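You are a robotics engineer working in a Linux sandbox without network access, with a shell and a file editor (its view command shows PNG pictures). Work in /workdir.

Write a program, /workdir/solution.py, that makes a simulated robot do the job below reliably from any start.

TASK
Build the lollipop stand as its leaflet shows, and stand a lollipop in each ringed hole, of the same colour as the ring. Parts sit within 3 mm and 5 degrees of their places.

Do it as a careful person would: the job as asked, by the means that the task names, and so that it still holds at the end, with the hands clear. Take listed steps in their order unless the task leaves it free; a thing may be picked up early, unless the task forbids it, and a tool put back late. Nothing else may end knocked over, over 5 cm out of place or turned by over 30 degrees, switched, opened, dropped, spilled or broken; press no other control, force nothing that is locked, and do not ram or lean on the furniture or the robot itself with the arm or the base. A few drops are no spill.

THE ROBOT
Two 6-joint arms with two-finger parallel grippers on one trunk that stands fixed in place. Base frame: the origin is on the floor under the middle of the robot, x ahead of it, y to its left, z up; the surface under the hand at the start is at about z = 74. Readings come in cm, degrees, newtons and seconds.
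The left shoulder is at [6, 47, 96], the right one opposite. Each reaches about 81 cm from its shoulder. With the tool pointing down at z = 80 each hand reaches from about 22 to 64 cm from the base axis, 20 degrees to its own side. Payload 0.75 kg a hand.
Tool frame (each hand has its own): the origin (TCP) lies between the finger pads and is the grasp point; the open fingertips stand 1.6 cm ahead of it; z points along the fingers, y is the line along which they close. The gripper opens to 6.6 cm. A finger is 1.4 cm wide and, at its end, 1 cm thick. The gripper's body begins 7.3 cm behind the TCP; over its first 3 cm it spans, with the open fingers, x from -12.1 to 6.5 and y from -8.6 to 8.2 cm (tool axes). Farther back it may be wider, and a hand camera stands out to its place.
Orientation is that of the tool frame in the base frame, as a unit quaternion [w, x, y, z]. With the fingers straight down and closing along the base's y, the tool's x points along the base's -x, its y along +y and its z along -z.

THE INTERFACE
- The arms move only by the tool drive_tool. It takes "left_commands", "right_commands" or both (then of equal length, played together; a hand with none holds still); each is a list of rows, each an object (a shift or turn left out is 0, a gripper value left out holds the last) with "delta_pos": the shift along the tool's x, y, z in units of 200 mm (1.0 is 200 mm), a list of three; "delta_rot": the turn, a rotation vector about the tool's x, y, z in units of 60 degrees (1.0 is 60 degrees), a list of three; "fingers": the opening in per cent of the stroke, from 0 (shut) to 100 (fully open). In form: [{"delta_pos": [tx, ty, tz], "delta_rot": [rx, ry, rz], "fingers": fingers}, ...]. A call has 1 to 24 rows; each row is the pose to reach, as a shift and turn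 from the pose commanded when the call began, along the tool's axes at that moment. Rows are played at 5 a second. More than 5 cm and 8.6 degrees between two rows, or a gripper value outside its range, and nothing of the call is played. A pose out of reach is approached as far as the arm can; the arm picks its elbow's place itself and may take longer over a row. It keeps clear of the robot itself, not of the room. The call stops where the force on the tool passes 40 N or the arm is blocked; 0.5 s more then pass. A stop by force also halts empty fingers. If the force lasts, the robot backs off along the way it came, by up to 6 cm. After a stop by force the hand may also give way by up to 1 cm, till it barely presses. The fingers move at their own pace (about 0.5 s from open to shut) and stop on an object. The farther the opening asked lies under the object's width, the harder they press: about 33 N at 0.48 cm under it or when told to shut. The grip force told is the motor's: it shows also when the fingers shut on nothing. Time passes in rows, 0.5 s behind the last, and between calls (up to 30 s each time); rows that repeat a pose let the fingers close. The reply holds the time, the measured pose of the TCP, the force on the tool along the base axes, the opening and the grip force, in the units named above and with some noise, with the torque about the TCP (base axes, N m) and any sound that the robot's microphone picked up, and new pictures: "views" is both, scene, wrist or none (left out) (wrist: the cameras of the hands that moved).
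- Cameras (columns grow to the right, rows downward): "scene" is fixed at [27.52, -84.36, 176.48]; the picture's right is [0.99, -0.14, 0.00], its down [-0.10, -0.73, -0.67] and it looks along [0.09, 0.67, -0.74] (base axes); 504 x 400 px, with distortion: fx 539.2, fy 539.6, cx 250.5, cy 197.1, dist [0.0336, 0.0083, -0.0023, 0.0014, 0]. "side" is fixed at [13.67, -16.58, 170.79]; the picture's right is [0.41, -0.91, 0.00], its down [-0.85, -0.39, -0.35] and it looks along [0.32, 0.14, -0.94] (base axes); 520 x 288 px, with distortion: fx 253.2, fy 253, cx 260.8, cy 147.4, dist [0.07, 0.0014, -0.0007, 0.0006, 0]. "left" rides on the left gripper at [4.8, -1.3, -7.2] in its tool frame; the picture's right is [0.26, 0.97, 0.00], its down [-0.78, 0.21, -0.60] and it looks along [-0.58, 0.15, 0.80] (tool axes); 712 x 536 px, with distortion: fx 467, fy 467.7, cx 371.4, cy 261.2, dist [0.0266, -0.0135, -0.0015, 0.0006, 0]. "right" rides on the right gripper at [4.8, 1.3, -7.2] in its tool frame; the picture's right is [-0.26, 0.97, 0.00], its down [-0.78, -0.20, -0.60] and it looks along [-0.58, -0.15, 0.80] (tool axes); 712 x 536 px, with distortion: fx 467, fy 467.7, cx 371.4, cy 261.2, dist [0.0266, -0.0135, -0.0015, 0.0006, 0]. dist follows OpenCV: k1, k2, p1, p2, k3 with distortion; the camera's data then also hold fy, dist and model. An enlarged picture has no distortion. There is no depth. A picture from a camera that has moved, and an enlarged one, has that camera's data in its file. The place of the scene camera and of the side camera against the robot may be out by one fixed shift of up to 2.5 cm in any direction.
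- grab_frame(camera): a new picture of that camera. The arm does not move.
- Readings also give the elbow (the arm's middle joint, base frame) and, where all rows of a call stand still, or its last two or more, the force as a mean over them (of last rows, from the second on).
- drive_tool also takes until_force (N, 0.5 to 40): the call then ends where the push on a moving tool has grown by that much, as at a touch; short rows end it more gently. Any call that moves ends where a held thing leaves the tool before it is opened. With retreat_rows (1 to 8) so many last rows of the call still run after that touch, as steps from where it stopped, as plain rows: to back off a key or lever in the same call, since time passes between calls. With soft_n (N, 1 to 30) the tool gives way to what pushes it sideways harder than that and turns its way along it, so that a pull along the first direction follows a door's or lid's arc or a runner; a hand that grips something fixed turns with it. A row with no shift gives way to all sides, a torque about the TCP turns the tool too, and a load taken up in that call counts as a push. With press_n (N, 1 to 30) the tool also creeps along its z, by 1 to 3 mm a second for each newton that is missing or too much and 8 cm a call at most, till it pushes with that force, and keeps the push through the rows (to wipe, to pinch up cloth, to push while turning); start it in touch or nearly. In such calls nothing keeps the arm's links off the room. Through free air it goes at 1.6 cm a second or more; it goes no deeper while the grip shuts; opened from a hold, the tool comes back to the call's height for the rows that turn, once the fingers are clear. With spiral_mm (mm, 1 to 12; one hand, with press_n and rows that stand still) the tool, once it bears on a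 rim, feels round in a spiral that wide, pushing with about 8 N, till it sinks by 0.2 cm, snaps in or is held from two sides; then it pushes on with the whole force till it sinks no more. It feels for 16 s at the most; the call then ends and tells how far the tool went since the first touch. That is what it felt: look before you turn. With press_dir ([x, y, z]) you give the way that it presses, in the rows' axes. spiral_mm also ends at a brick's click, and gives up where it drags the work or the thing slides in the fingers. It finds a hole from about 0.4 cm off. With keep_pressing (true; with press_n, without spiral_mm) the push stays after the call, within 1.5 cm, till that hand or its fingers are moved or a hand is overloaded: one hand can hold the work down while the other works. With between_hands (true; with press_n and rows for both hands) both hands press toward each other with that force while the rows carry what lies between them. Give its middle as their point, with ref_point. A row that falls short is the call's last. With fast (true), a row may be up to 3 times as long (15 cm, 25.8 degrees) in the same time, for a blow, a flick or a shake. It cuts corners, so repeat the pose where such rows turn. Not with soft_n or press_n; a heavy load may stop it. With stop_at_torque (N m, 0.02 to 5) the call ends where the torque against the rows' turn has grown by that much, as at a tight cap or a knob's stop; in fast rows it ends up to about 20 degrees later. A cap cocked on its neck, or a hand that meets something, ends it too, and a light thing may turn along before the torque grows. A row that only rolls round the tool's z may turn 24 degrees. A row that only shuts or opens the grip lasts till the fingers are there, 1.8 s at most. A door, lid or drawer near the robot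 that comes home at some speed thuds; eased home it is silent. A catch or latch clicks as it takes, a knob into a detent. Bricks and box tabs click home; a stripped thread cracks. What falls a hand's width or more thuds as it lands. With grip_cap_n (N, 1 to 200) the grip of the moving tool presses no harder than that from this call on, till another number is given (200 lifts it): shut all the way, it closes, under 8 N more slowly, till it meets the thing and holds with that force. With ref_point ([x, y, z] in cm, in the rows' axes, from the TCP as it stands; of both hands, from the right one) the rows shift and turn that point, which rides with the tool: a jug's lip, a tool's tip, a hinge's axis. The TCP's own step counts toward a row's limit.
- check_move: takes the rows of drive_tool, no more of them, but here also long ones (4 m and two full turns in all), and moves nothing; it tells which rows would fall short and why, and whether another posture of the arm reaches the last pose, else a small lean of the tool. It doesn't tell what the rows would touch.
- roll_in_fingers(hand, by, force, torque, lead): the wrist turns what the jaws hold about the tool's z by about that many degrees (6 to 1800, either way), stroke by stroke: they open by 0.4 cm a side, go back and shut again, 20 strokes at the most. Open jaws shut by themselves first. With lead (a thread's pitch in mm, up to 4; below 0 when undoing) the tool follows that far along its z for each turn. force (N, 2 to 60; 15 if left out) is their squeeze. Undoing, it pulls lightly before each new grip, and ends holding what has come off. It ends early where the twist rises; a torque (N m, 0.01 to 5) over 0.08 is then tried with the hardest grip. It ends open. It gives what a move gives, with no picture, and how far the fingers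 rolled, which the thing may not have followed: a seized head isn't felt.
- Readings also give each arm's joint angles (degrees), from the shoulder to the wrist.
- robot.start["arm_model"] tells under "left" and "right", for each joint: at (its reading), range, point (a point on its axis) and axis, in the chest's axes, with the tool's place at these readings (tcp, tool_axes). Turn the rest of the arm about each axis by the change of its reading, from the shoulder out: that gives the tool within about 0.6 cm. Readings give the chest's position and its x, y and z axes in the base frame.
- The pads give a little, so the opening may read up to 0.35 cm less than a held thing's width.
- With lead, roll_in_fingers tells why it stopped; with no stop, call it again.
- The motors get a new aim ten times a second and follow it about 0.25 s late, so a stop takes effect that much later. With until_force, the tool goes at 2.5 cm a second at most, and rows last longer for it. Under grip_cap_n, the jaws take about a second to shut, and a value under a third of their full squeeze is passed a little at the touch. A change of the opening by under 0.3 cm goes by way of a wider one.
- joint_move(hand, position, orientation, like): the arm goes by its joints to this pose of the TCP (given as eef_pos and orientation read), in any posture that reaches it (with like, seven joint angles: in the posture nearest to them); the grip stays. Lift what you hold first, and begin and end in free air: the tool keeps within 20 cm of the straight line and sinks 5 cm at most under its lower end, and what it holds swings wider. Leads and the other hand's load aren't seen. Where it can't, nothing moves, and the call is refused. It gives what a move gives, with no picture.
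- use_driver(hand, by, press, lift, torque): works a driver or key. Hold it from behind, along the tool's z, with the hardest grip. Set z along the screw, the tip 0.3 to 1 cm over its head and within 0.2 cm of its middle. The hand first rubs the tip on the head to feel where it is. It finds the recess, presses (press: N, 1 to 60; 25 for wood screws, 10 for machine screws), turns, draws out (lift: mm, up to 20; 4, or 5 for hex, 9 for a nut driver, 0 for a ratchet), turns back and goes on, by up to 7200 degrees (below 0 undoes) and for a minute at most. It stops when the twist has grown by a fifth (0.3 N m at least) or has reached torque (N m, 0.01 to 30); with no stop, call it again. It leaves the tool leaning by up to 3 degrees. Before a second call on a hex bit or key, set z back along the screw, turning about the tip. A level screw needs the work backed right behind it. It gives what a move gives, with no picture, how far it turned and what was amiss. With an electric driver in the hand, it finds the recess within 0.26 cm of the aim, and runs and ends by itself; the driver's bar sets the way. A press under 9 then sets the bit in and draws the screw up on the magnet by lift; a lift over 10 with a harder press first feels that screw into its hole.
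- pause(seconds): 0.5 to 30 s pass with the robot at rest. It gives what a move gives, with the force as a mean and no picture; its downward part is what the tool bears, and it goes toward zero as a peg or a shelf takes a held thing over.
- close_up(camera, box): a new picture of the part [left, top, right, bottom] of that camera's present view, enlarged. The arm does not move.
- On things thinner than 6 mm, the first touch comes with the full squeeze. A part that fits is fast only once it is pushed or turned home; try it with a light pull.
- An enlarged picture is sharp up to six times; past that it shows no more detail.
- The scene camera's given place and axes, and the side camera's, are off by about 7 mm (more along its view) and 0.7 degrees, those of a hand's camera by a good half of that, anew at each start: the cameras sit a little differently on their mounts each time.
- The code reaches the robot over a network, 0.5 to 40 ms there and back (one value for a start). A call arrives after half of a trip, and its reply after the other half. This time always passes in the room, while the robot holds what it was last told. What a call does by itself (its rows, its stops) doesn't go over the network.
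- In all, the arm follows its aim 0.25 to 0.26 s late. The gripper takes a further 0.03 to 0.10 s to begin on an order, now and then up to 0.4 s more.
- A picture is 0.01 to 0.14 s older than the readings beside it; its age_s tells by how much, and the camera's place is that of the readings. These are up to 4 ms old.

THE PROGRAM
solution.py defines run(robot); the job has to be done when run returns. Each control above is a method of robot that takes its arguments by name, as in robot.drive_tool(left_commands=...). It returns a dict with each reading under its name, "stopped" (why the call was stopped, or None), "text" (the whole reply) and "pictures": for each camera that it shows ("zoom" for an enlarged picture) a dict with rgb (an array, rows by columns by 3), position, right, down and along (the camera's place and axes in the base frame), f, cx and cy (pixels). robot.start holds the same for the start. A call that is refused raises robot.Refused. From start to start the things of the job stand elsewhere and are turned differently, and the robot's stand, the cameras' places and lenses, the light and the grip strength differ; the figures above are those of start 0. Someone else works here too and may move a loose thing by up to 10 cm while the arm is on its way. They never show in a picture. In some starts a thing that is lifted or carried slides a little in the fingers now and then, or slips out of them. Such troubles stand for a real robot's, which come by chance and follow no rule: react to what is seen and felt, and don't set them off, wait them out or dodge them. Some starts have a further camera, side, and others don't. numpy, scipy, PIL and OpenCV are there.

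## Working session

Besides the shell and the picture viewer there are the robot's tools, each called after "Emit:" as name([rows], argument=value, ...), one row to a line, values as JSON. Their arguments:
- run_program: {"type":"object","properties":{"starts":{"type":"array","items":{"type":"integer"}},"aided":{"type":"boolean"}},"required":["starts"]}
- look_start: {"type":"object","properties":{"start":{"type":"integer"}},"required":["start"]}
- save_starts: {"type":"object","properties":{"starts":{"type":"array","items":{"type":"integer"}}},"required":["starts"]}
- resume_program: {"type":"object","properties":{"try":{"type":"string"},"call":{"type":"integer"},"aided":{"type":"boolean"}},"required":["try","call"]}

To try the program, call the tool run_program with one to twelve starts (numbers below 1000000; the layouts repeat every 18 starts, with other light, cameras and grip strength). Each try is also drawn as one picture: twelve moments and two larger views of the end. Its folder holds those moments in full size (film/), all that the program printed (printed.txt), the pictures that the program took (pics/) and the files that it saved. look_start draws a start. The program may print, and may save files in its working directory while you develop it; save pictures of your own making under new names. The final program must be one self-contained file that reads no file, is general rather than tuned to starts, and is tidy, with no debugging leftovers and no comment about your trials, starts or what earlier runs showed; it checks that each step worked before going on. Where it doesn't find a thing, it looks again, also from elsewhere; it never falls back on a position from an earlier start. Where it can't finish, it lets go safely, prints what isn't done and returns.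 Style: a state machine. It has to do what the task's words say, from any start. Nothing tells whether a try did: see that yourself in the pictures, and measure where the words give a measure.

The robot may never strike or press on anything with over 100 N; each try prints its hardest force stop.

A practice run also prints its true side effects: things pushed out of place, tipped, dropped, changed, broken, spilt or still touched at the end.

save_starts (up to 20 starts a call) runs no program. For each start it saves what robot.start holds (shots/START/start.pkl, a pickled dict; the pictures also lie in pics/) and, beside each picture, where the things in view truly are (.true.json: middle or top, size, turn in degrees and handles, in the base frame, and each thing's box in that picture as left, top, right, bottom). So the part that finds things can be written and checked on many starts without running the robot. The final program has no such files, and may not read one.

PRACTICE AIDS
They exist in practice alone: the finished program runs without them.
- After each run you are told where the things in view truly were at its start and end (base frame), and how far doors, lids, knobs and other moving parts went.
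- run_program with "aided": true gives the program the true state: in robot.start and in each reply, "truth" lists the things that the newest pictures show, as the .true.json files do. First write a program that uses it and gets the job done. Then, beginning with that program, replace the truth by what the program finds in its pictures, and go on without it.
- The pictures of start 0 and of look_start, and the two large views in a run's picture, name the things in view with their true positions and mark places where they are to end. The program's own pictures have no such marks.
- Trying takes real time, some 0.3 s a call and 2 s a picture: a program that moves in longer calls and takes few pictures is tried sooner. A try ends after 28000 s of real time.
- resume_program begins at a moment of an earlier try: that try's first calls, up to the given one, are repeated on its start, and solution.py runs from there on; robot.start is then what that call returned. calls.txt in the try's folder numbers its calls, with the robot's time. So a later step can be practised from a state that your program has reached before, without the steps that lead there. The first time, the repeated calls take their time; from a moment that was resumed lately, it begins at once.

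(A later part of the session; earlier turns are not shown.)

```bash
cd /workdir && cp -r src dev/src_066 && grep -n "\] " runs/066_start231/log.txt | grep -A8 "approach ('pink lollipop', '[a-z]*', [0-9.]*, 'seat'" | head -12; grep -n "\] " runs/066_start231/log.txt | grep -A8 "approach ('purple lollipop', '[a-z]*', [0-9.]*, 'seat'" | head -9;  awk '/approach \(.pink lollipop., .[a-z]*., [0-9.]*, .seat/{f=1} f{print; n++} n>26{exit}' runs/066_start231/log.txt | cut -c1-200; cat src/d_vision.py | sed -n 150,268p
```

```text
156:[169 411s] approach ('pink lollipop', 'right', 0.5, 'seat', 'h0')
157:     fit58 pink lollipop turn [-0.4  0.   0.1] move [-0.56 -1.14  0.12] head 34/48 stick 38/38 tip 0/6
158:     fit59 pink lollipop turn [ 0.   1.3 -0. ] move [-0.01  0.01  0.12] head 35/48 stick 38/38 tip 4/6
159:[172 422s] grasp 
160:     miss [ 0.01 -0.09 -0.04] F [1.4, 0.6, 1.1]
162:     fit60 pink lollipop turn [0.6 0.5 0. ] move [-0.01 -0.    0.  ] head 23/30 stick 32/32 tip 6/6
163:[175 427s] carry 
164:[177 437s] line_up 
165:     fit61 pink lollipop turn [-0.3  0.1 -0. ] move [ 0.04  0.02 -0.01] head 21/28 stick 31/32 tip 6/6
204:[202 485s] approach ('purple lollipop', 'left', 0.6, 'seat', 'h0')
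205:     fit74 purple lollipop turn [0.  0.  0.1] move [-0.05  0.05  0.01] head 37/48 stick 38/38 tip 6/6
206:     fit75 purple lollipop turn [ 0.1  0.5 -0. ] move [ 0.02 -0.   -0.02] head 37/48 stick 38/38 tip 6/6
207:[206 498s] grasp 
208:     miss [ 0.04 -0.01 -0.06] F [1.6, -0.9, 0.6]
210:     fit76 purple lollipop turn [ 0.1  0.7 -0. ] move [ 0.02 -0.01 -0.27] head 23/31 stick 32/34 tip 6/6
211:[210 505s] carry 
212:[212 515s] line_up 
213:     fit77 purple lollipop turn [-0.2 -1.4 -0. ] move [-0.07  0.04  0.26] head 20/34 stick 36/36 tip 6/6
[169 411s] approach ('pink lollipop', 'right', 0.5, 'seat', 'h0')
     fit58 pink lollipop turn [-0.4  0.   0.1] move [-0.56 -1.14  0.12] head 34/48 stick 38/38 tip 0/6
     fit59 pink lollipop turn [ 0.   1.3 -0. ] move [-0.01  0.01  0.12] head 35/48 stick 38/38 tip 4/6
[172 422s] grasp 
     miss [ 0.01 -0.09 -0.04] F [1.4, 0.6, 1.1]
     gap 2.6
     fit60 pink lollipop turn [0.6 0.5 0. ] move [-0.01 -0.    0.  ] head 23/30 stick 32/32 tip 6/6
[175 427s] carry 
[177 437s] line_up 
     fit61 pink lollipop turn [-0.3  0.1 -0. ] move [ 0.04  0.02 -0.01] head 21/28 stick 31/32 tip 6/6
     fit62 shelf turn [-0.  -0.   0.1] move [ 0.02 -0.05  0.04] pink 33/36 rim 12/13
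     tip at [-0.02 -0.76  0.  ] beside [ 0.  -0.9 -0. ] pitch 72.6 [0.03 0.02 0.64]
     hover off [-0.02 -0.02  1.95] turn [ 0.1 -0.2 -0.2] F [0.2, 0.2, 1.6] dq [-0.38  0.51  0.15  0.19 -0.25 -0.39] gap 2.5
[179 442s] insert 
     entry off [0.1  0.01 1.09] turn [-0.1  0.1  0.3] F [0.0, 0.9, 0.9] dq [-0.15  0.66  0.22  0.29  0.29 -0.  ] gap 2.5
     half off [ 0.12 -0.    0.74] turn [-0.1  0.1  0.3] F [-0.5, 1.2, 1.2] dq [-0.11  0.55  0.2   0.43  0.3  -0.17] gap 2.5
     push 0 off [ 0.11 -0.03  0.34] turn [-0.1  0.1  0.3] F [0.1, 1.2, 1.5] dq [-0.1   0.71  0.14  0.37  0.34 -0.06] gap 2.5
     fit63 pink lollipop turn [ 0. -0.  0.] move [0. 0. 0.] 
[183 447s] release 
[186 452s] check 
     fit64 shelf turn [ 0. -0. -0.] move [-0.   -0.    0.07] blue 12/13 pink 32/32 rim 18/18
     fit65 pink lollipop turn [ 1.  -0.2  0. ] move [0.02 0.1  0.19] head 39/48 stick 24/30
     home? pink lollipop [-0.   -0.    0.19] 1.0228021586546452
[186 452s] choose 
[186 452s] approach ('blue lollipop', 'right', 0.5, 'seat', 'h0')
     fit66 blue lollipop turn [-0.2  0.  -0.1] move [-0.01 -0.06  0.03] head 31/48 stick 38/38 tip 6/6
     fit67 blue lollipop turn [0.1 0.6 0. ] move [ 0.04  0.02 -0.03] head 32/48 stick 38/38 tip 6/6
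        return Edge(self.name, self.cue, self.points[~dropped], self.along[~dropped], self.outward[~dropped])


def line_edge(name, cue, a, b, outward, count):
    a, b = np.asarray(a, float), np.asarray(b, float)
    points = a + (np.arange(count)[:, None] + 0.5) / count * (b - a)
    return Edge(name, cue, points, np.tile(unit(b - a), (count, 1)), np.tile(outward, (count, 1)))


def arc_edge(name, cue, centre, radius, count, axes=np.eye(3), span=(0, 360)):
    angles = np.radians(span[0] + (np.arange(count)[:, None] + 0.5) / count * (span[1] - span[0]))
    radial = np.cos(angles) * axes[:, 0] + np.sin(angles) * axes[:, 1]
    return Edge(name, cue, centre + radius * radial, np.cross(axes[:, 2], radial), radial)


def stands_out(inner, outer, cue):
    """How well two colours suit the two sides of an edge, up to 1. A 'plain' thing may be lighter or darker."""
    if cue in TINTS:
        return likeness(*hue_saturation(inner), cue) - likeness(*hue_saturation(outer), cue)
    ratios = np.log((inner + 25) / (outer + 25))
    if cue == 'light':
        return np.minimum(4 * ratios.mean(-1), 1)
    plain = np.clip(3 - 10 * hue_saturation(inner)[1], 0, 1) * np.clip(inner.mean(-1) / 25 - 2, 0, 1)
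    return plain * np.minimum(np.maximum(7 * ratios.max(-1), -4 * ratios.min(-1)), 1)


def seek_edge(view, T, edge, reach):
    """Looks for an edge across its projection: pixels found, their normals, and which were seen and found."""
    points = apply(T, edge.points)
    pixels = view.pixels(points)
    along = view.pixels(points + 0.01 * edge.along @ T[:3, :3].T) - pixels
    outward = view.pixels(points + 0.01 * edge.outward @ T[:3, :3].T) - pixels
    normals = along[:, ::-1] * [1, -1] / (np.linalg.norm(along, axis=1, keepdims=True) + 1e-9)
    normals *= np.where(np.sum(normals * outward, 1) < 0, -1, 1)[:, None]
    steps = np.arange(-round(2 * reach) - 6, round(2 * reach) + 7) / 2
    colours, clear = view.sample(pixels[:, None] + steps[:, None] * normals[:, None])
    offsets = steps[6:-6]
    drop = stands_out(colours[:, 3:-9], colours[:, 9:-3], edge.cue) * (clear[:, 3:-9] & clear[:, 9:-3])
    best = np.argmax(drop * (1 - 0.4 * (offsets / reach) ** 2), 1)
    rows = np.arange(len(best))
    contrast = np.linalg.norm(colours[:, 2:] - colours[:, :-2], axis=2)
    near = best[:, None] + 5 + np.arange(-3, 4)
    peak = near[rows, np.argmax(contrast[rows[:, None], near], 1)]
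    a, b, c = (contrast[rows, peak + k] for k in (-1, 0, 1))
    offset = steps[peak + 1] + 0.5 * np.clip(0.5 * (a - c) / np.minimum(a - 2 * b + c, -1e-6), -1, 1)
    seen = clear[:, len(steps) // 2] & (points[:, 2] > 1)
    return pixels + offset[:, None] * normals, normals, seen, seen & (drop[rows, best] > 0.22)


@dataclass
class Fit:
    """A fitted pose, its information matrix and, for each named edge, the points in all, seen and matched."""
    pose: np.ndarray
    information: np.ndarray
    counts: dict

    def total(self, names):
        rows = [row for name, row in self.counts.items() if not names or name in names]
        return np.sum(rows, axis=0) if rows else np.zeros(3)

    def seen(self, *names):
        return int(self.total(names)[1])

    def matched(self, *names):
        return int(self.total(names)[2])

    def share(self, *names):
        return self.matched(*names) / max(self.seen(*names), 1)


NOT_FOUND = Fit(None, None, {})


def doubt(turn, move, about=np.eye(4)):
    """The covariance of a pose that may be out by `turn` and `move` in a frame that is given relative to it."""
    R, p = about[:3, :3], about[:3, 3]
    spreads = np.block([[R, np.zeros((3, 3))], [np.radians(np.cross(p, R.T).T), R]])
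    spreads = spreads * np.r_[np.broadcast_to(turn, 3), np.broadcast_to(move, 3)]
    return spreads @ spreads.T


def fit_outline(outline, views, guess, covariance, reaches, slack=2.0, start=None):
    """Moves a thing from a guessed pose, as far as its covariance allows, onto its edges in the views.

    outline(eye) lists its edges as seen from a point; reaches are the search widths in pixels, round by round.
    """
    prior = np.linalg.inv(covariance)
    T, information, counts = guess if start is None else start, prior, {}
    for reach in reaches:
        finds = []
        for view in views:
            local = view.local(T)
            edges = [edge for edge in outline(inv(local)[:3, 3]) if len(edge.points)]
            if edges:
                names = np.concatenate([[edge.name] * len(edge.points) for edge in edges])
                points = np.concatenate([edge.points for edge in edges])
                sought = map(np.concatenate, zip(*(seek_edge(view, local, edge, reach) for edge in edges)))
                finds.append((view, names, points, *sought))
        scale = max(0.5 * slack, reach / 4)
        for _ in range(4):
            information, tallies = prior.copy(), []
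            pull = -prior @ to_twist(inv(guess) @ T)
            for view, names, points, pixels, normals, seen, found in finds:
                local = view.local(T)
                P = apply(local, points)
                miss = np.sum((view.pixels(P) - pixels) * normals, 1)
                n = normals * view.focal / P[:, 2:]
                n = np.column_stack([n, -np.sum(n * P[:, :2], 1) / P[:, 2]]) @ local[:3, :3]
                J = np.column_stack([np.radians(np.cross(points, n)), n])
                weights = found * 0.25 / (scale ** 2 + miss ** 2)
                information += J.T @ (J * weights[:, None])
                pull -= J.T @ (weights * miss)
                tallies.append((names, np.column_stack([np.ones(len(miss)), seen, found & (np.abs(miss) < slack)])))
            T = T @ from_twist(np.linalg.solve(information, pull))
        counts = {}
        for names, tally in tallies:
            for name in set(names):
                counts[name] = counts.get(name, 0) + tally[names == name].sum(0)
    return Fit(T, information, counts)
```

```bash
cd /workdir; ls; ls dev | head -100; wc -l src/*; diff -rq src dev/src_066
```

```text
__pycache__
dev
pics
runs
shots
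solution.py
src
start0
v
_fresh.py
_resume.py
after.sh
bench0.pkl
bench1.pkl
bench10.pkl
bench11.pkl
bench12.pkl
bench13.pkl
bench16.pkl
bench17.pkl
bench2.pkl
bench3.pkl
bench4.pkl
bench5.pkl
bench6.pkl
bench7.pkl
bench8.pkl
bench9.pkl
brief.sh
build.sh
cal.pkl
cam.py
common.py
devlib.py
drop.py
drop2.py
drop3.py
e1.pkl
e1.py
e10.py
e11.py
e2.pkl
e2.py
e3.py
e4.py
e5.py
e6.py
e7.py
e8.py
e9.py
final_059.py
fix1.py
fix2.py
fix3.py
fix4.py
fix5.py
fix6.py
fresh.py
fv.py
hook.py
kin.py
kinds.py
last.py
map_010_start0.pkl
map_010_start10.pkl
map_011_start1.pkl
map_011_start13.pkl
map_011_start17.pkl
map_011_start2.pkl
map_011_start3.pkl
map_011_start4.pkl
map_011_start6.pkl
map_011_start7.pkl
mont.py
near.py
prop.py
prop1.py
rawnear.py
resume.py
src_022
src_031
src_039
src_041_upright
src_047
src_051
src_054
src_059
src_066
src_old1
stop1.py
stop2.py
stop3.py
stop4.py
stop_survey.py
sub.py
t1.py
t10.py
t11.py
t12.py
t13.py
t14.py
t15.py
t16.py
t17.py
t18.py
t19.py
t2.py
t20.py
t21.py
   137 src/a_geometry.py
    48 src/b_chain.py
    71 src/c_solids.py
   268 src/d_vision.py
   388 src/e_parts.py
   289 src/f_arm.py
   305 src/g_finding.py
   410 src/h_plan.py
   592 src/k_job.py
  2508 total
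```

```bash
cd /workdir; sed -n 1,300p src/k_job.py
```

```text
# ---------------------------------------------------------------- the job

MOST_EFFORT, MOST_LOOKS, MOST_TRIES, MOST_LEAN = 60, 3, 4, 2.6
SLIDING = (0, 0, 1), (0.3, 0.3, 0)  # how far the stand may have turned and slid on the table
SURVEY = ((-13, 5), (-13, 18), (-12, 32), (1, 34), (12, 34), (22, 30), (11, 18), (12, 5))


def spread_out(postures, costs, count, taken):
    """Picks postures that are at ease and differ as much as they can, in a short order."""
    scale = np.array([25, 15, 20, 50, 25, 90])
    chosen = []
    for _ in range(count):
        distance = np.min([norm((postures - q) / scale) for q in [taken, *chosen]], 0)
        chosen.append(postures[np.argmax(distance - costs)])
    ordered = [taken]
    while chosen:
        ordered.append(chosen.pop(np.argmin([np.abs(q - ordered[-1]).max() for q in chosen])))
    return ordered[1:]


class Job:
    """The state machine: each state is a method that returns the next one, or raises a Setback.

    at first     find_base -> calibrate_arms -> find_parts (-> survey -> find_parts) -> choose
    into a seat  choose -> approach -> grasp -> carry -> line_up -> insert -> release -> check -> choose
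    on the way   carry -> lay_down -> release -> choose;  carry -> hand_over -> carry;  approach -> nudge -> survey
    at the end   choose -> inspect (-> approach -> straighten -> choose)
    set back     recover -> regain -> carry, while the part is still held;  else recover -> survey
    """

    def __init__(self, robot):
        self.arms = [Arm(robot, 'right'), Arm(robot, 'left')]
        self.arms[1].other, self.arms[0].other = self.arms
        self.bench = Bench(self.arms)
        self.base = self.bench.base
        self.chance = np.random.default_rng(0)
        self.is_calibrated = False
        self.views, self.looks, self.leans = [], 0, []
        self.move, self.aim, self.before, self.postures, self.tries = None, None, None, [], 0

    def work(self, state):
        """Runs the states. It gives up after too many moves and setbacks without a further seat filled."""
        effort, most_filled = 0, 0
        while state and effort < MOST_EFFORT:
            try:
                state = state()
            except (Setback, ValueError) as setback:
                print(f'Setback: {setback}.')
                state = self.recover
            effort += (state == self.choose) + 3 * (state == self.recover)
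            if state == self.choose and self.bench.filled() > most_filled:
                effort, most_filled = 0, self.bench.filled()
        self.finish()

    # -- getting about and looking

    def obstacles(self, arm):
        """What the arm must keep clear of. Until the table is mapped, it counts as covered with tall things."""
        solids = [arm.other.solid()]
        if self.base.pose is None:
            return solids + [ROBOT_BODY, table_top(16), block(WORLD, (50, 120), (-100, 100), (0, TABLE + 30))]
        if self.bench.table is None:
            solids += [block(self.base.pose, (14, 60), (-100, 100), (-3, 26)), table_top(14.5)]
        return solids + self.bench.solids()

    def park(self, arm):
        goal = arm.chain.joints(pose(tool_axes(0, 30, 0), (38, arm.side * 50, TABLE + 32)))
        goal[3:] = 0, 60, np.clip(arm.read[5], -120, 120)
        if np.abs(goal - arm.read)[:3].max() > 8:
            arm.travel(goal, self.obstacles(arm))

    def sight_postures(self, arm, target, distances, leans, rolls=(0, 180), steepest=50):
        poses = np.concatenate([arm.viewpoints(target, d, leans, rolls) for d in distances])
        slant = angle_between((poses @ arm.camera)[:, :3, 3] - target, UP)
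        q, strain, room = arm.rate(poses, self.obstacles(arm) + [table_top(14.5)])
        good = (room > 2) & (slant < steepest)
        return q[good], strain[good], slant[good]

    def look_at(self, arm, target, slant=0, points=None):
        """A view of a target from about this far off the vertical, showing as many of the points as it can."""
        q, strain, slants = self.sight_postures(arm, target, (34, 40, 46), np.arange(-15, 76, 10))
        if not len(q):
            return None
        costs = strain + np.abs(slants - slant) / 25 + np.abs(q - arm.read).max(1) / 120
        if points is not None:
            costs += 5 * (1 - arm.share_shown(arm.chain.tool(q), points, self.bench.things()))
        arm.travel(q[np.argmin(costs)], self.obstacles(arm), FULL_GAP, look=True)
        return arm.view()

    def look_around(self, arm):
        """Looks at each part of the table on the arm's side; each further round goes to other viewpoints."""
        for x, y in SURVEY:
            target = apply(self.base.pose, (x, arm.side * y, -Base.size[2]))
            around = target + [(0, 0, 0), (5, 0, 0), (-5, 0, 0), (0, 5, 0), (0, -5, 0)]
            if np.min(sum(view.shows(around, 45) for view in self.views)) < 3 + 2 * self.looks:
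                aside = self.chance.uniform(-4, 4, 3) * [1, 1, 0] * bool(self.looks)
                self.views += filter(None, [self.look_at(arm, target + aside, 15 * self.looks)])

    def look_at_stand(self, arm):
        """Two views of the stand, which bring its place up to date. If the base's rings are covered, its rim tells."""
        bench, base = self.bench, self.base
        boards = [board for board in (base, bench.shelf) if not bench.is_loose(board)]
        points = np.vstack([board.landmarks() for board in boards])
        targets = apply(base.pose, [(-2, -3, 7), (-2, 3, 7)])
        views = [view for target, slant in zip(targets, (45, 25)) if (view := self.look_at(arm, target, slant, points))]
        known, covariance = base.pose, doubt(0.01, 0.01) + doubt(*SLIDING)

        def fit_near(guess):
            bench.move_stand(base, guess)
            return fit_outline(bench.bare_outline(base, base.pose), views, base.pose, covariance, (20, 12, 8, 4, 3))

        finds = (fit.pose for view in views if (fit := find_board(base, view, known[2, 3])))
        fit = next(filter(base.is_seen, map(fit_near, itertools.chain([known], finds))), None) or fit_near(known)
        if fit.matched('rim') <= 20 or fit.share('rim') <= 0.4:
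            raise Setback('the base is not where it was')
        bench.move_stand(base, fit.pose)
        return views

    def close_views(self):
        """Views of the part to be taken, from near its grip and with the tool turned as for the grip."""
        arm, part = self.move.arm, self.move.part
        shifts = np.stack(grid((0, -3, 3, 6), (0, -2.5, 2.5, -5, 5), (-APPROACH, -8, -11)), -1)
        poses = part.pose @ inv(self.move.held) @ pose(p=shifts)
        q, strain, room = arm.rate(poses, self.obstacles(arm), FULL_GAP)
        strays, sizes = pose(p=np.stack(grid((-0.8, 0.8), (-0.8, 0.8), [0]), -1)), np.zeros(len(poses))
        for i in np.flatnonzero(room > 1):
            eye = (inv(part.pose) @ poses[i] @ arm.camera)[:3, 3]
            points = np.vstack([edge.points for edge in part.outline(eye)])
            shown = arm.pictures(poses[i] @ strays, apply(part.pose, points))
            flat = np.float32(points @ turn_onto(UP, unit(eye)))[shown.any(0), :2]
            sizes[i] = shown.mean() * math.sqrt(cv2.contourArea(cv2.convexHull(flat))) if len(flat) else 0
        if not sizes.any():
            arm.travel(arm.joints(poses[0]), self.obstacles(arm), self.move.hold.opening, look=True)
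            yield arm.view()
            return
        merits = np.where(sizes > 0, sizes / sizes.max() - 0.02 * norm(shifts) - 0.1 * np.minimum(strain, 5), -np.inf)
        for _ in range(MOST_LOOKS):
            best = np.argmax(merits)
            arm.travel(q[best], self.obstacles(arm), FULL_GAP, look=True)
            yield arm.view()
            merits -= 0.5 * (norm(shifts - shifts[best]) < 4)

    # -- states: getting to know the table

    def find_base(self):
        def views():
            yield from (arm.view() for arm in self.arms)
            for x, y in ((45, 0), (45, -20), (45, 20), (32, 0), (58, 0)):
                arm = self.arms[y > 0]
                self.park(arm.other)
                yield self.look_at(arm, np.array([x, y, TABLE]), self.chance.uniform(0, 30))
        for view in filter(None, views()):
            fit = find_board(self.base, view, TABLE + Base.size[2])
            if fit:
                self.base.pose = levelled(fit.pose)
                return self.calibrate_arms
        raise Setback('the base is not to be seen')

    def calibrate_arms(self):
        """Each camera views the base from many postures, which tells how far its arm's readings are out."""
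        self.views, sightings = [], []
        for arm in self.arms:
            self.park(arm.other)
            middle = apply(self.base.pose, (-1.5, 0, 0))
            q, strain, _ = self.sight_postures(arm, middle, (24, 30), np.arange(-10, 71, 10), range(-135, 181, 45), 40)
            for goal in spread_out(q, 0.7 * strain, 8, arm.read) if len(q) else ():
                arm.travel(goal, self.obstacles(arm), look=True)
                view = arm.view()
                self.views.append(view)
                fit = find_board(self.base, view, self.base.pose[2, 3])
                if fit:
                    sightings.append((view, Fit(view.local(fit.pose), fit.information, fit.counts)))
            if sum(view.arm == arm.name for view, _ in sightings) < 4:
                raise Setback(f'the {arm.name} camera has too few views of the base')
            self.base.pose, misfits = calibrate(self.arms, sightings, self.base.pose)
            dev_print(arm.name, misfits, arm.errors, self.base.pose[:3, 3], heading(self.base.pose[:3, 0]))
            if np.median(misfits) > 3:
                raise Setback(f'the views of the {arm.name} camera disagree')
            for view in self.views:
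                viewer = self.arms[view.arm == 'left']
                view.at = viewer.chain.tool(view.joints) @ viewer.camera
            self.look_around(arm)
        self.is_calibrated = True
        return self.find_parts

    def survey(self):
        for arm in self.arms:
            self.park(arm.other)
            if not self.views:
                self.views = self.look_at_stand(arm)
                self.bench.check_seats(self.views)
            self.look_around(arm)
        return self.find_parts

    def find_parts(self):
        """Looks again while a part is missing; a doubtful find only counts in the last round."""
        self.looks += 1
        self.bench.find_parts(self.views, 0.5 if self.looks < MOST_LOOKS else 0.2)
        if self.bench.missing() and self.looks < MOST_LOOKS:
            return self.survey
        self.views, self.looks = [], 0
        return self.choose

    # -- states: moving one part

    def choose(self):
        self.move, self.postures, self.tries = None, [], 0
        if self.bench.filled() == len(self.bench.seats):
            return self.inspect
        move = self.bench.next_move()
        if not move < NO_MOVE:
            raise Setback('no part that is next in turn can be reached')
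        self.move = move
        return self.approach

    def approach(self):
        """Takes a close look at the part and brings the open fingers before it."""
        move = self.move
        arm, part, hinge = move.arm, move.part, pose(p=move.part.pose[:3, 3])
        self.park(arm.other)
        covariance = doubt((0.7, 0.7, 8), (0.4, 0.4, 0.1), inv(part.pose) @ hinge)
        fits = (part.refit([view], part.pose, covariance, hinge) for view in self.close_views())
        fit = next(filter(part.is_located, fits), None)
        if fit:
            part.pose, tool = fit.pose, fit.pose @ inv(move.held)
            if not np.isfinite(arm.access(tool[None], self.bench.solids(), move.hold.opening, -0.15)[0]):
                return self.choose
            arm.travel(arm.joints(tool @ shift(z=-APPROACH)), self.obstacles(arm), move.hold.opening, look=True)
            self.before = arm.view()
            last = fit_outline(part.outline, [self.before], part.pose, doubt(1, 0.15), (12, 8, 5, 4))
            if last.matched() > 0.4 * fit.share() * last.seen() - 6:
                return getattr(self, move.action)
        if self.bench.is_loose(part):
            part.pose = None
        raise Setback(f'the {part.name} is not where it was')

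    def close_in(self):
        arm, tool = self.move.arm, self.move.part.pose @ inv(self.move.held)
        for _ in range(3):
            if not arm.arrive(tool, -2.5 * tool[:3, 2]) or norm(arm.tool[:3, 3] - tool[:3, 3]) < 0.2:
                break
        dev_print('     miss', arm.tool[:3, 3] - tool[:3, 3], 'F', DEV['last'][arm.name + '_wrist_force'])
        return tool

    def nudge(self):
        """Pushes a part away from what it lies against, and then looks where it has got to."""
        arm, part, sweep, dip = self.move.arm, self.move.part, self.move.sweep, self.move.hold.dip
        tool = self.close_in()
        if dip:
            arm.glide(shift(z=-dip) @ tool)
            dev_print('     dip', arm.tool[:3, 3] - tool[:3, 3], 'F', DEV['last'][arm.name + '_wrist_force'])
        arm.glide(shift(z=max(arm.tool[2, 3] - tool[2, 3], 0) - dip) @ tool @ pose(p=sweep))
        dev_print('     swept', inv(tool)[:3] @ arm.tool[:, 3], 'F', DEV['last'][arm.name + '_wrist_force'])
        arm.slide(shift(z=LIFT) @ arm.tool)
        self.bench.nudged.append(part)
        return self.survey

    def straighten(self):
        """Pushes the sign from its lean until its tab lies along one side of the slot, where friction holds it."""
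        move = self.move
        arm, tool = move.arm, move.part.pose @ inv(move.held)
        arm.slide(tool)
        for share in (0.2, 1):
            arm.arrive(tool @ pose(p=share * move.sweep), -0.7 * tool[:3, :3] @ move.sweep)
            dev_print('     miss', (inv(tool @ pose(p=share * move.sweep)) @ arm.tool)[:3, 3], move.sweep)
        move.part.pose = move.goal
        arm.slide(tool)
        arm.slide(tool @ shift(z=-APPROACH))
        return self.choose

    def grasp(self):
        move = self.move
        arm, part = move.arm, move.part
        part.pose = start = part.eased()
        tool = self.close_in()
        if move.hold.dip:
            arm.glide(tool @ shift(z=move.hold.dip))
        arm.set_gap(0)
        dev_print('     gap', arm.gap)
        if not move.hold.is_filled(arm.gap):
            raise Setback(f'the fingers missed the {part.name}')
        part.pose = None
        self.carry_as(part.settled(move.held, move.hold))
        arm.slide(shift(z=LIFT) @ arm.tool, look=bool(move.seat))
        self.check_grip()
        if move.seat:
            view, is_from_holder = arm.view(), isinstance(part, (Post, Sign)) and abs(start[2, 2]) > 0.9
            if is_from_holder and has_holder_risen(self.before, view, start[:3, 3]):
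                arm.load = NO_LOAD
                arm.slide(tool)
                raise Setback(f'the {part.name} is jammed in its holder')
            self.measure_held(view, (2, 4, 2), (0.3, 0.1, 0.3))
        return self.carry

    def check_grip(self):
        if not self.move.hold.is_filled(self.move.arm.gap):
            raise Setback(f'the {self.move.part.name} has slipped out of the fingers')
```

```bash
cd /workdir; sed -n 300,600p src/k_job.py
```

```text
    def carry_as(self, held):
        spheres = self.move.part.spheres()
        self.move.held = self.aim = held
        self.move.arm.load = np.column_stack([apply(held, spheres[:, :3]), spheres[:, 3]])

    def fit_held(self, views, turn, slide):
        """Finds the held part in the tool frame; it may have turned and slid between the fingers by about so much."""
        arm, part, held = self.move.arm, self.move.part, self.move.held
        views = [view.in_frame(arm.tool) for view in views]
        self.check_grip()
        fit = part.refit(views, held, doubt(turn, slide, inv(held) @ shift(z=PAD)), pose(rx(-90), PAD * UP))
        if fit.matched() < 0.25 * fit.seen() - 3:
            raise Setback(f'the {part.name} is not in the hand as it was')
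        return fit

    def measure_held(self, view, turn, slide):
        fit = self.fit_held([view], turn, slide)
        self.carry_as(fit.pose)
        return fit

    def over_goal(self, height):
        """The tool's pose with the held part this high over its goal; the hand must have room there."""
        move = self.move
        tool = shift(z=height) @ move.goal @ inv(self.aim)
        room = clearance(*move.arm.spheres(move.arm.joints(tool), load=NO_LOAD), self.bench.solids())
        if room < -0.5 and move.part.resting is not None:
            raise Setback(f'the {move.part.name} has turned in the fingers')
        return tool

    def carry(self):
        move = self.move
        arm, tool = move.arm, self.over_goal(2.5 + move.part.depth * bool(move.seat))
        if move.seat and isinstance(move.part, Lollipop):
            tool = shift(z=-1) @ tool @ shift(z=-2)
        arm.travel(arm.joints(tool), self.obstacles(arm))
        self.check_grip()
        return self.line_up if move.seat else self.hand_over if move.onward else self.lay_down

    def hand_over(self):
        """The other hand takes the part from the one that holds it up."""
        offer, onward = self.move, self.move.onward
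        giver, taker = offer.arm, onward.arm
        self.measure_held(giver.view(), (2, 8, 2), (0.5, 0.1, 0.5))
        tool = giver.tool @ offer.held @ inv(onward.held)
        taker.travel(taker.joints(tool @ shift(z=-APPROACH)), self.obstacles(taker), onward.hold.opening)
        taker.arrive(tool, -2.5 * tool[:3, 2], learn=0)
        taker.set_gap(0)
        if not onward.hold.is_filled(taker.gap):
            taker.set_gap(onward.hold.opening)
            taker.slide(tool @ shift(z=-APPROACH))
            raise Setback(f'the {taker.name} hand missed the {offer.part.name}')
        self.move, giver.load = onward, NO_LOAD
        self.carry_as(onward.held)
        giver.set_gap(offer.hold.release)
        giver.slide(giver.tool @ shift(z=-APPROACH))
        self.park(giver)
        self.measure_held(taker.view(), (2, 8, 2), (0.6, 0.1, 0.6))
        return self.carry

    def lay_down(self):
        move = self.move
        move.arm.arrive(self.over_goal(0.1), 2 * UP)
        self.check_grip()
        self.bench.within_reach.add(move.part)
        return self.release

    def line_up(self):
        """Measures where the part and its seat are, and holds it over the seat."""
        move = self.move
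        self.tries += 1
        if self.tries > MOST_TRIES:
            raise Setback(f'the {move.part.name} does not go into its seat')
        if isinstance(move.part, Lollipop):
            self.sight_tip()
        else:
            move.arm.arrive(self.over_goal(move.part.depth + 1.0), 1.5 * UP, look=True)
            self.measure_held(move.arm.view(), (1, 4, 1), (0.3, 0.05, 0.3))
            self.postures = self.postures or self.lookouts()
            self.aim = self.fit_held(self.watch(2), 2, 0.3).pose
        for _ in range(5):
            move.arm.arrive(self.over_goal(move.part.depth + 0.6), 1.5 * UP)
            dev_note(self, 'hover')
            if norm(self.offsets()[:, :2]).max() < 0.12:
                break
        return self.insert

    def sight_tip(self):
        """Measures a lollipop and its hole by the hand's own camera, with the tip showing against the ring."""
        move = self.move
        arm, part = move.arm, move.part

        def from_hole(tool):
            eye, mouth = (tool @ arm.camera)[:3, 3], move.seat.entries()[0]
            ray = apply(tool @ move.held, -part.length * UP) - eye
            return eye + ray * (mouth[2] - eye[2]) / ray[2] - mouth

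        for _ in range(4):
            tool = self.over_goal(part.depth + 1.5)
            beside = 0.9 * unit(tool[:3, 1] * [1, 1, 0]) * np.sign(arm.camera[1, 3])
            arm.arrive(pose(p=beside - from_hole(tool)) @ tool, 1.5 * UP, look=True)
            view = arm.view()
            fit = self.measure_held(view, (2, 4, 2), (0.3, 0.05, 0.3))
            self.anchor(view, True)
            dev_print('     tip at', from_hole(arm.tool), 'beside', beside, 'pitch %.1f' % pitch(-move.held[:3, 2]), move.held[:3, 3])
            is_tip_seen = part.is_located(fit) and fit.matched('tip') >= 3 and fit.share('tip') > 0.6
            if is_tip_seen and norm(from_hole(arm.tool) - beside) < 0.3:
                return
        raise Setback(f'the tip of the {part.name} is not to be seen')

    def lookouts(self):
        """Two postures from which the free hand's camera sees the seat and the held part from different sides."""
        move = self.move
        arm, watcher, board = move.arm, move.arm.other, move.seat.board
        mouths = move.seat.entries()
        target = mouths.mean(0) + UP
        poses = np.concatenate([watcher.viewpoints(target, d, np.arange(-30, 91, 10), range(-135, 181, 45))
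                                for d in (21, 27, 34)])
        eyes = (poses @ watcher.camera)[:, :3, 3]
        slant = angle_between(eyes - target, UP)
        poses, eyes, slant = (values[(slant > 25) & (slant < 72)] for values in (poses, eyes, slant))
        tool = move.goal @ inv(move.held)
        sweep = [arm.solid(arm.joints(T)) for T in (tool, tool @ shift(z=-APPROACH))]
        q, strain, room = watcher.rate(poses, self.obstacles(watcher) + sweep)
        good = room > 3
        q, poses, eyes, costs = q[good], poses[good], eyes[good], strain[good] + ((slant[good] - 52) / 25) ** 2
        if not len(q):
            raise Setback(f'the {watcher.name} camera has no view of the seat')
        blockers = [Cloud(*arm.spheres(arm.read, load=NO_LOAD)), *self.bench.things(board)]
        outline = apply(arm.tool, arm.load[:, :3])
        outline = outline[norm(outline - arm.tool[:3, 3]) > 2.5]
        held = move.part.solids(arm.tool @ move.held)
        sights = (mouths + 0.5 * UP, blockers, 3), (board.landmarks(), blockers + held, 5), (outline, blockers, 3)
        for points, solids, weight in sights:
            costs += weight * (1 - watcher.share_shown(poses, points, solids))
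        costs += (norm(eyes - target) / 30) ** 2
        apart = angle_between((eyes - target)[:, None], eyes - target)
        pairs = costs[:, None] + costs + (np.maximum(45 - apart, 0) / 15) ** 2 + cdist(q, q, 'chebyshev') / 200
        return list(q[list(np.unravel_index(np.argmin(pairs), pairs.shape))])

    def watch(self, count):
        """Takes views from so many of the lookouts, the nearest first, and yields each at once."""
        watcher = self.move.arm.other
        for i, q in enumerate(sorted(self.postures, key=lambda q: np.abs(q - watcher.read).max())[:count]):
            if np.abs(q - watcher.read).max() > 4:
                watcher.travel(q, self.obstacles(watcher), FULL_GAP, look=True)
            yield self.anchor(watcher.view(), i == 0)

    def anchor(self, view, may_have_slid):
        """Sets a view right by the seat's board, after bringing the stand's place up to date if it may have slid."""
        board = self.move.seat.board
        covariance = doubt(0.15, 0.08) + may_have_slid * doubt(*SLIDING)
        outline = self.bench.bare_outline(board, board.pose)
        fit = fit_outline(outline, [view], board.pose, covariance, (24, 14, 8, 4, 3), 1.2)
        if fit.matched(*board.rings) < 18:
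            raise Setback(f'the {board.name} is not where it was')
        if may_have_slid:
            self.move.goal = self.bench.move_stand(board, fit.pose) @ self.move.goal
        view.at = board.pose @ inv(fit.pose) @ view.at
        return view

    def offsets(self):
        return self.move.seat.offsets(self.move.arm.tool @ self.aim, self.move.goal)

    def insert(self):
        """Lowers the part into its seat, with a light push and a wiggle where it catches."""
        move = self.move
        arm, part, tool, mouth = move.arm, move.part, self.over_goal(0), move.seat.entries().mean(0)
        arm.arrive(shift(z=part.depth - 0.4) @ tool, 1.5 * UP, learn=0)
        dev_note(self, 'entry')
        arm.bear(shift(z=part.depth / 3 + part.drop) @ tool, np.zeros((2, 3)), mouth)
        dev_note(self, 'half')
        for down, sideways in part.pushes:
            wiggle = rz(np.arange(0, 720 * bool(sideways), 60))[:, :, 0] * sideways
            arm.bear(shift(z=part.drop) @ tool, np.vstack([wiggle, np.zeros((2, 3))]) - down * UP, mouth)
            dev_note(self, f'push {down}')
            if self.offsets()[:, 2].max() < 0.1 + 2 * part.drop or norm(arm.force) > 20:
                break
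        arm.bear(arm.tool, np.zeros((2, 3)), mouth)
        if self.offsets()[:, 2].max() < 0.8 and self.is_seen_in():
            return self.release
        arm.slide(shift(z=part.depth + 1.5 - self.offsets()[:, 2].min()) @ arm.tool)
        return self.line_up

    def is_seen_in(self):
        """Whether the free hand's camera, if it watches, shows the held part down in its seat."""
        move, views = self.move, list(self.watch(1))
        fit = self.bench.sight(move.seat, move.part, move.arm.tool @ self.aim, views)
        return not views or self.bench.is_home(move.seat, move.part, fit, 0.8)

    def release(self):
        move = self.move
        arm = move.arm
        move.part.pose, arm.load = move.goal, NO_LOAD
        arm.set_gap(move.hold.release)
        tool = arm.tool
        arm.glide(tool @ shift(z=-2))
        arm.slide(tool @ shift(z=-APPROACH), look=bool(move.seat))
        return self.check if move.seat else self.choose

    def check(self):
        move = self.move
        move.seat.part, views = move.part, [move.arm.view()]
        views += self.watch(1)
        with contextlib.suppress(Setback):
            self.anchor(views[0], False)
        fit = self.bench.sight(move.seat, move.part, move.part.pose, views)
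        if not self.bench.is_home(move.seat, move.part, fit):
            raise Setback(f'the {move.part.name} is not in its seat')
        return self.choose

    # -- states: putting things right, and ending

    def recover(self):
        """Gets the hands clear after a setback. A part that is still held is carried on; else all is found anew."""
        move = self.move
        if not self.is_calibrated:
            return self.find_base
        if move and len(move.arm.load) and move.hold.is_filled(move.arm.gap):
            self.back_off(move.arm, shift(z=3) @ move.arm.tool)
            return self.regain
        if move:
            self.move, move.arm.load = None, NO_LOAD
            self.bench.failures.append(move)
            move.arm.set_gap(move.hold.opening)
            self.back_off(move.arm, move.arm.tool @ shift(z=-3))
        self.views = []
        return self.survey

    def back_off(self, arm, tool):
        if np.isfinite(arm.strain(arm.chain.joints(tool))) and tool[2, 3] < TABLE + 30:
            arm.slide(tool)

    def regain(self):
        """Finds the stand and the held part anew. After too many tries the part is laid down, to be taken afresh."""
        move, bench = self.move, self.bench
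        self.tries += 1
        if self.tries <= MOST_TRIES:
            self.look_at_stand(move.arm.other)
            self.measure_held(move.arm.view(), (2, 8, 2), (0.6, 0.05, 0.6))
        self.park(move.arm.other)
        take, onward = Take(move.arm, move.part, move.hold, move.held[None], np.zeros(1)), NO_MOVE
        is_usable = self.tries <= MOST_TRIES and np.isfinite(move.part.grip_cost(take.helds)[0])
        if move.seat and (is_usable or move.part.resting is None):
            onward, self.tries = bench.setting(take, move.seat, bench.solids()), self.tries % MOST_TRIES
        if not onward < NO_MOVE and move.part.resting is not None:
            bench.failures.append(move)
            onward = bench.laying(take, *bench.spots(move.part))
        if not onward < NO_MOVE:
            onward = bench.letting_go(move)
        if not onward < NO_MOVE:
            raise Setback(f'there is no place for the {move.part.name}')
        self.move, self.aim, self.postures = onward, onward.held, []
        return self.carry

    def inspect(self):
        self.views = []
        for arm in self.arms:
            self.park(arm.other)
            self.views += self.look_at_stand(arm)
        self.bench.check_seats(self.views)
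        if self.bench.filled() < len(self.bench.seats):
            return self.survey
        self.leans.append(self.bench.lean(self.views))
        dev_print('     lean', self.leans)
        if abs(self.leans[-1]) < min(MOST_LEAN, 1.9 + 0.15 * len(self.leans)) or len(self.leans) > 2 * MOST_TRIES:
            return None
        move = self.bench.straightening(self.leans[-1] + 0.3 * np.sum(np.sign(self.leans)))
        self.move = move if move < NO_MOVE else None
        return self.move and self.approach

    def finish(self):
        """Lets go of what is still held, takes the hands clear and tells what is not done."""
        for arm in self.arms:
            with contextlib.suppress(Setback):
                if len(arm.load):
                    move = self.bench.letting_go(self.move)
                    if move < NO_MOVE:
                        arm.travel(arm.joints(move.goal @ inv(move.held)), self.obstacles(arm))
                    arm.load = NO_LOAD
                if self.move and self.move.arm is arm:
                    arm.set_gap(min(arm.gap + 1.1, FULL_GAP))
                    self.back_off(arm, arm.tool @ shift(z=-APPROACH))
                self.park(arm)
        empty = [seat.name for seat in self.bench.seats if seat.part is None]
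        print('Not in place: ' + ', '.join(empty) + '.' if empty else 'The stand is built and filled.')
        if self.leans and abs(self.leans[-1]) >= MOST_LEAN:
            print(f'The sign still leans by {abs(self.leans[-1]):.0f} degrees.')


def run(robot):
    job = Job(robot)
    job.work(job.find_base)
```

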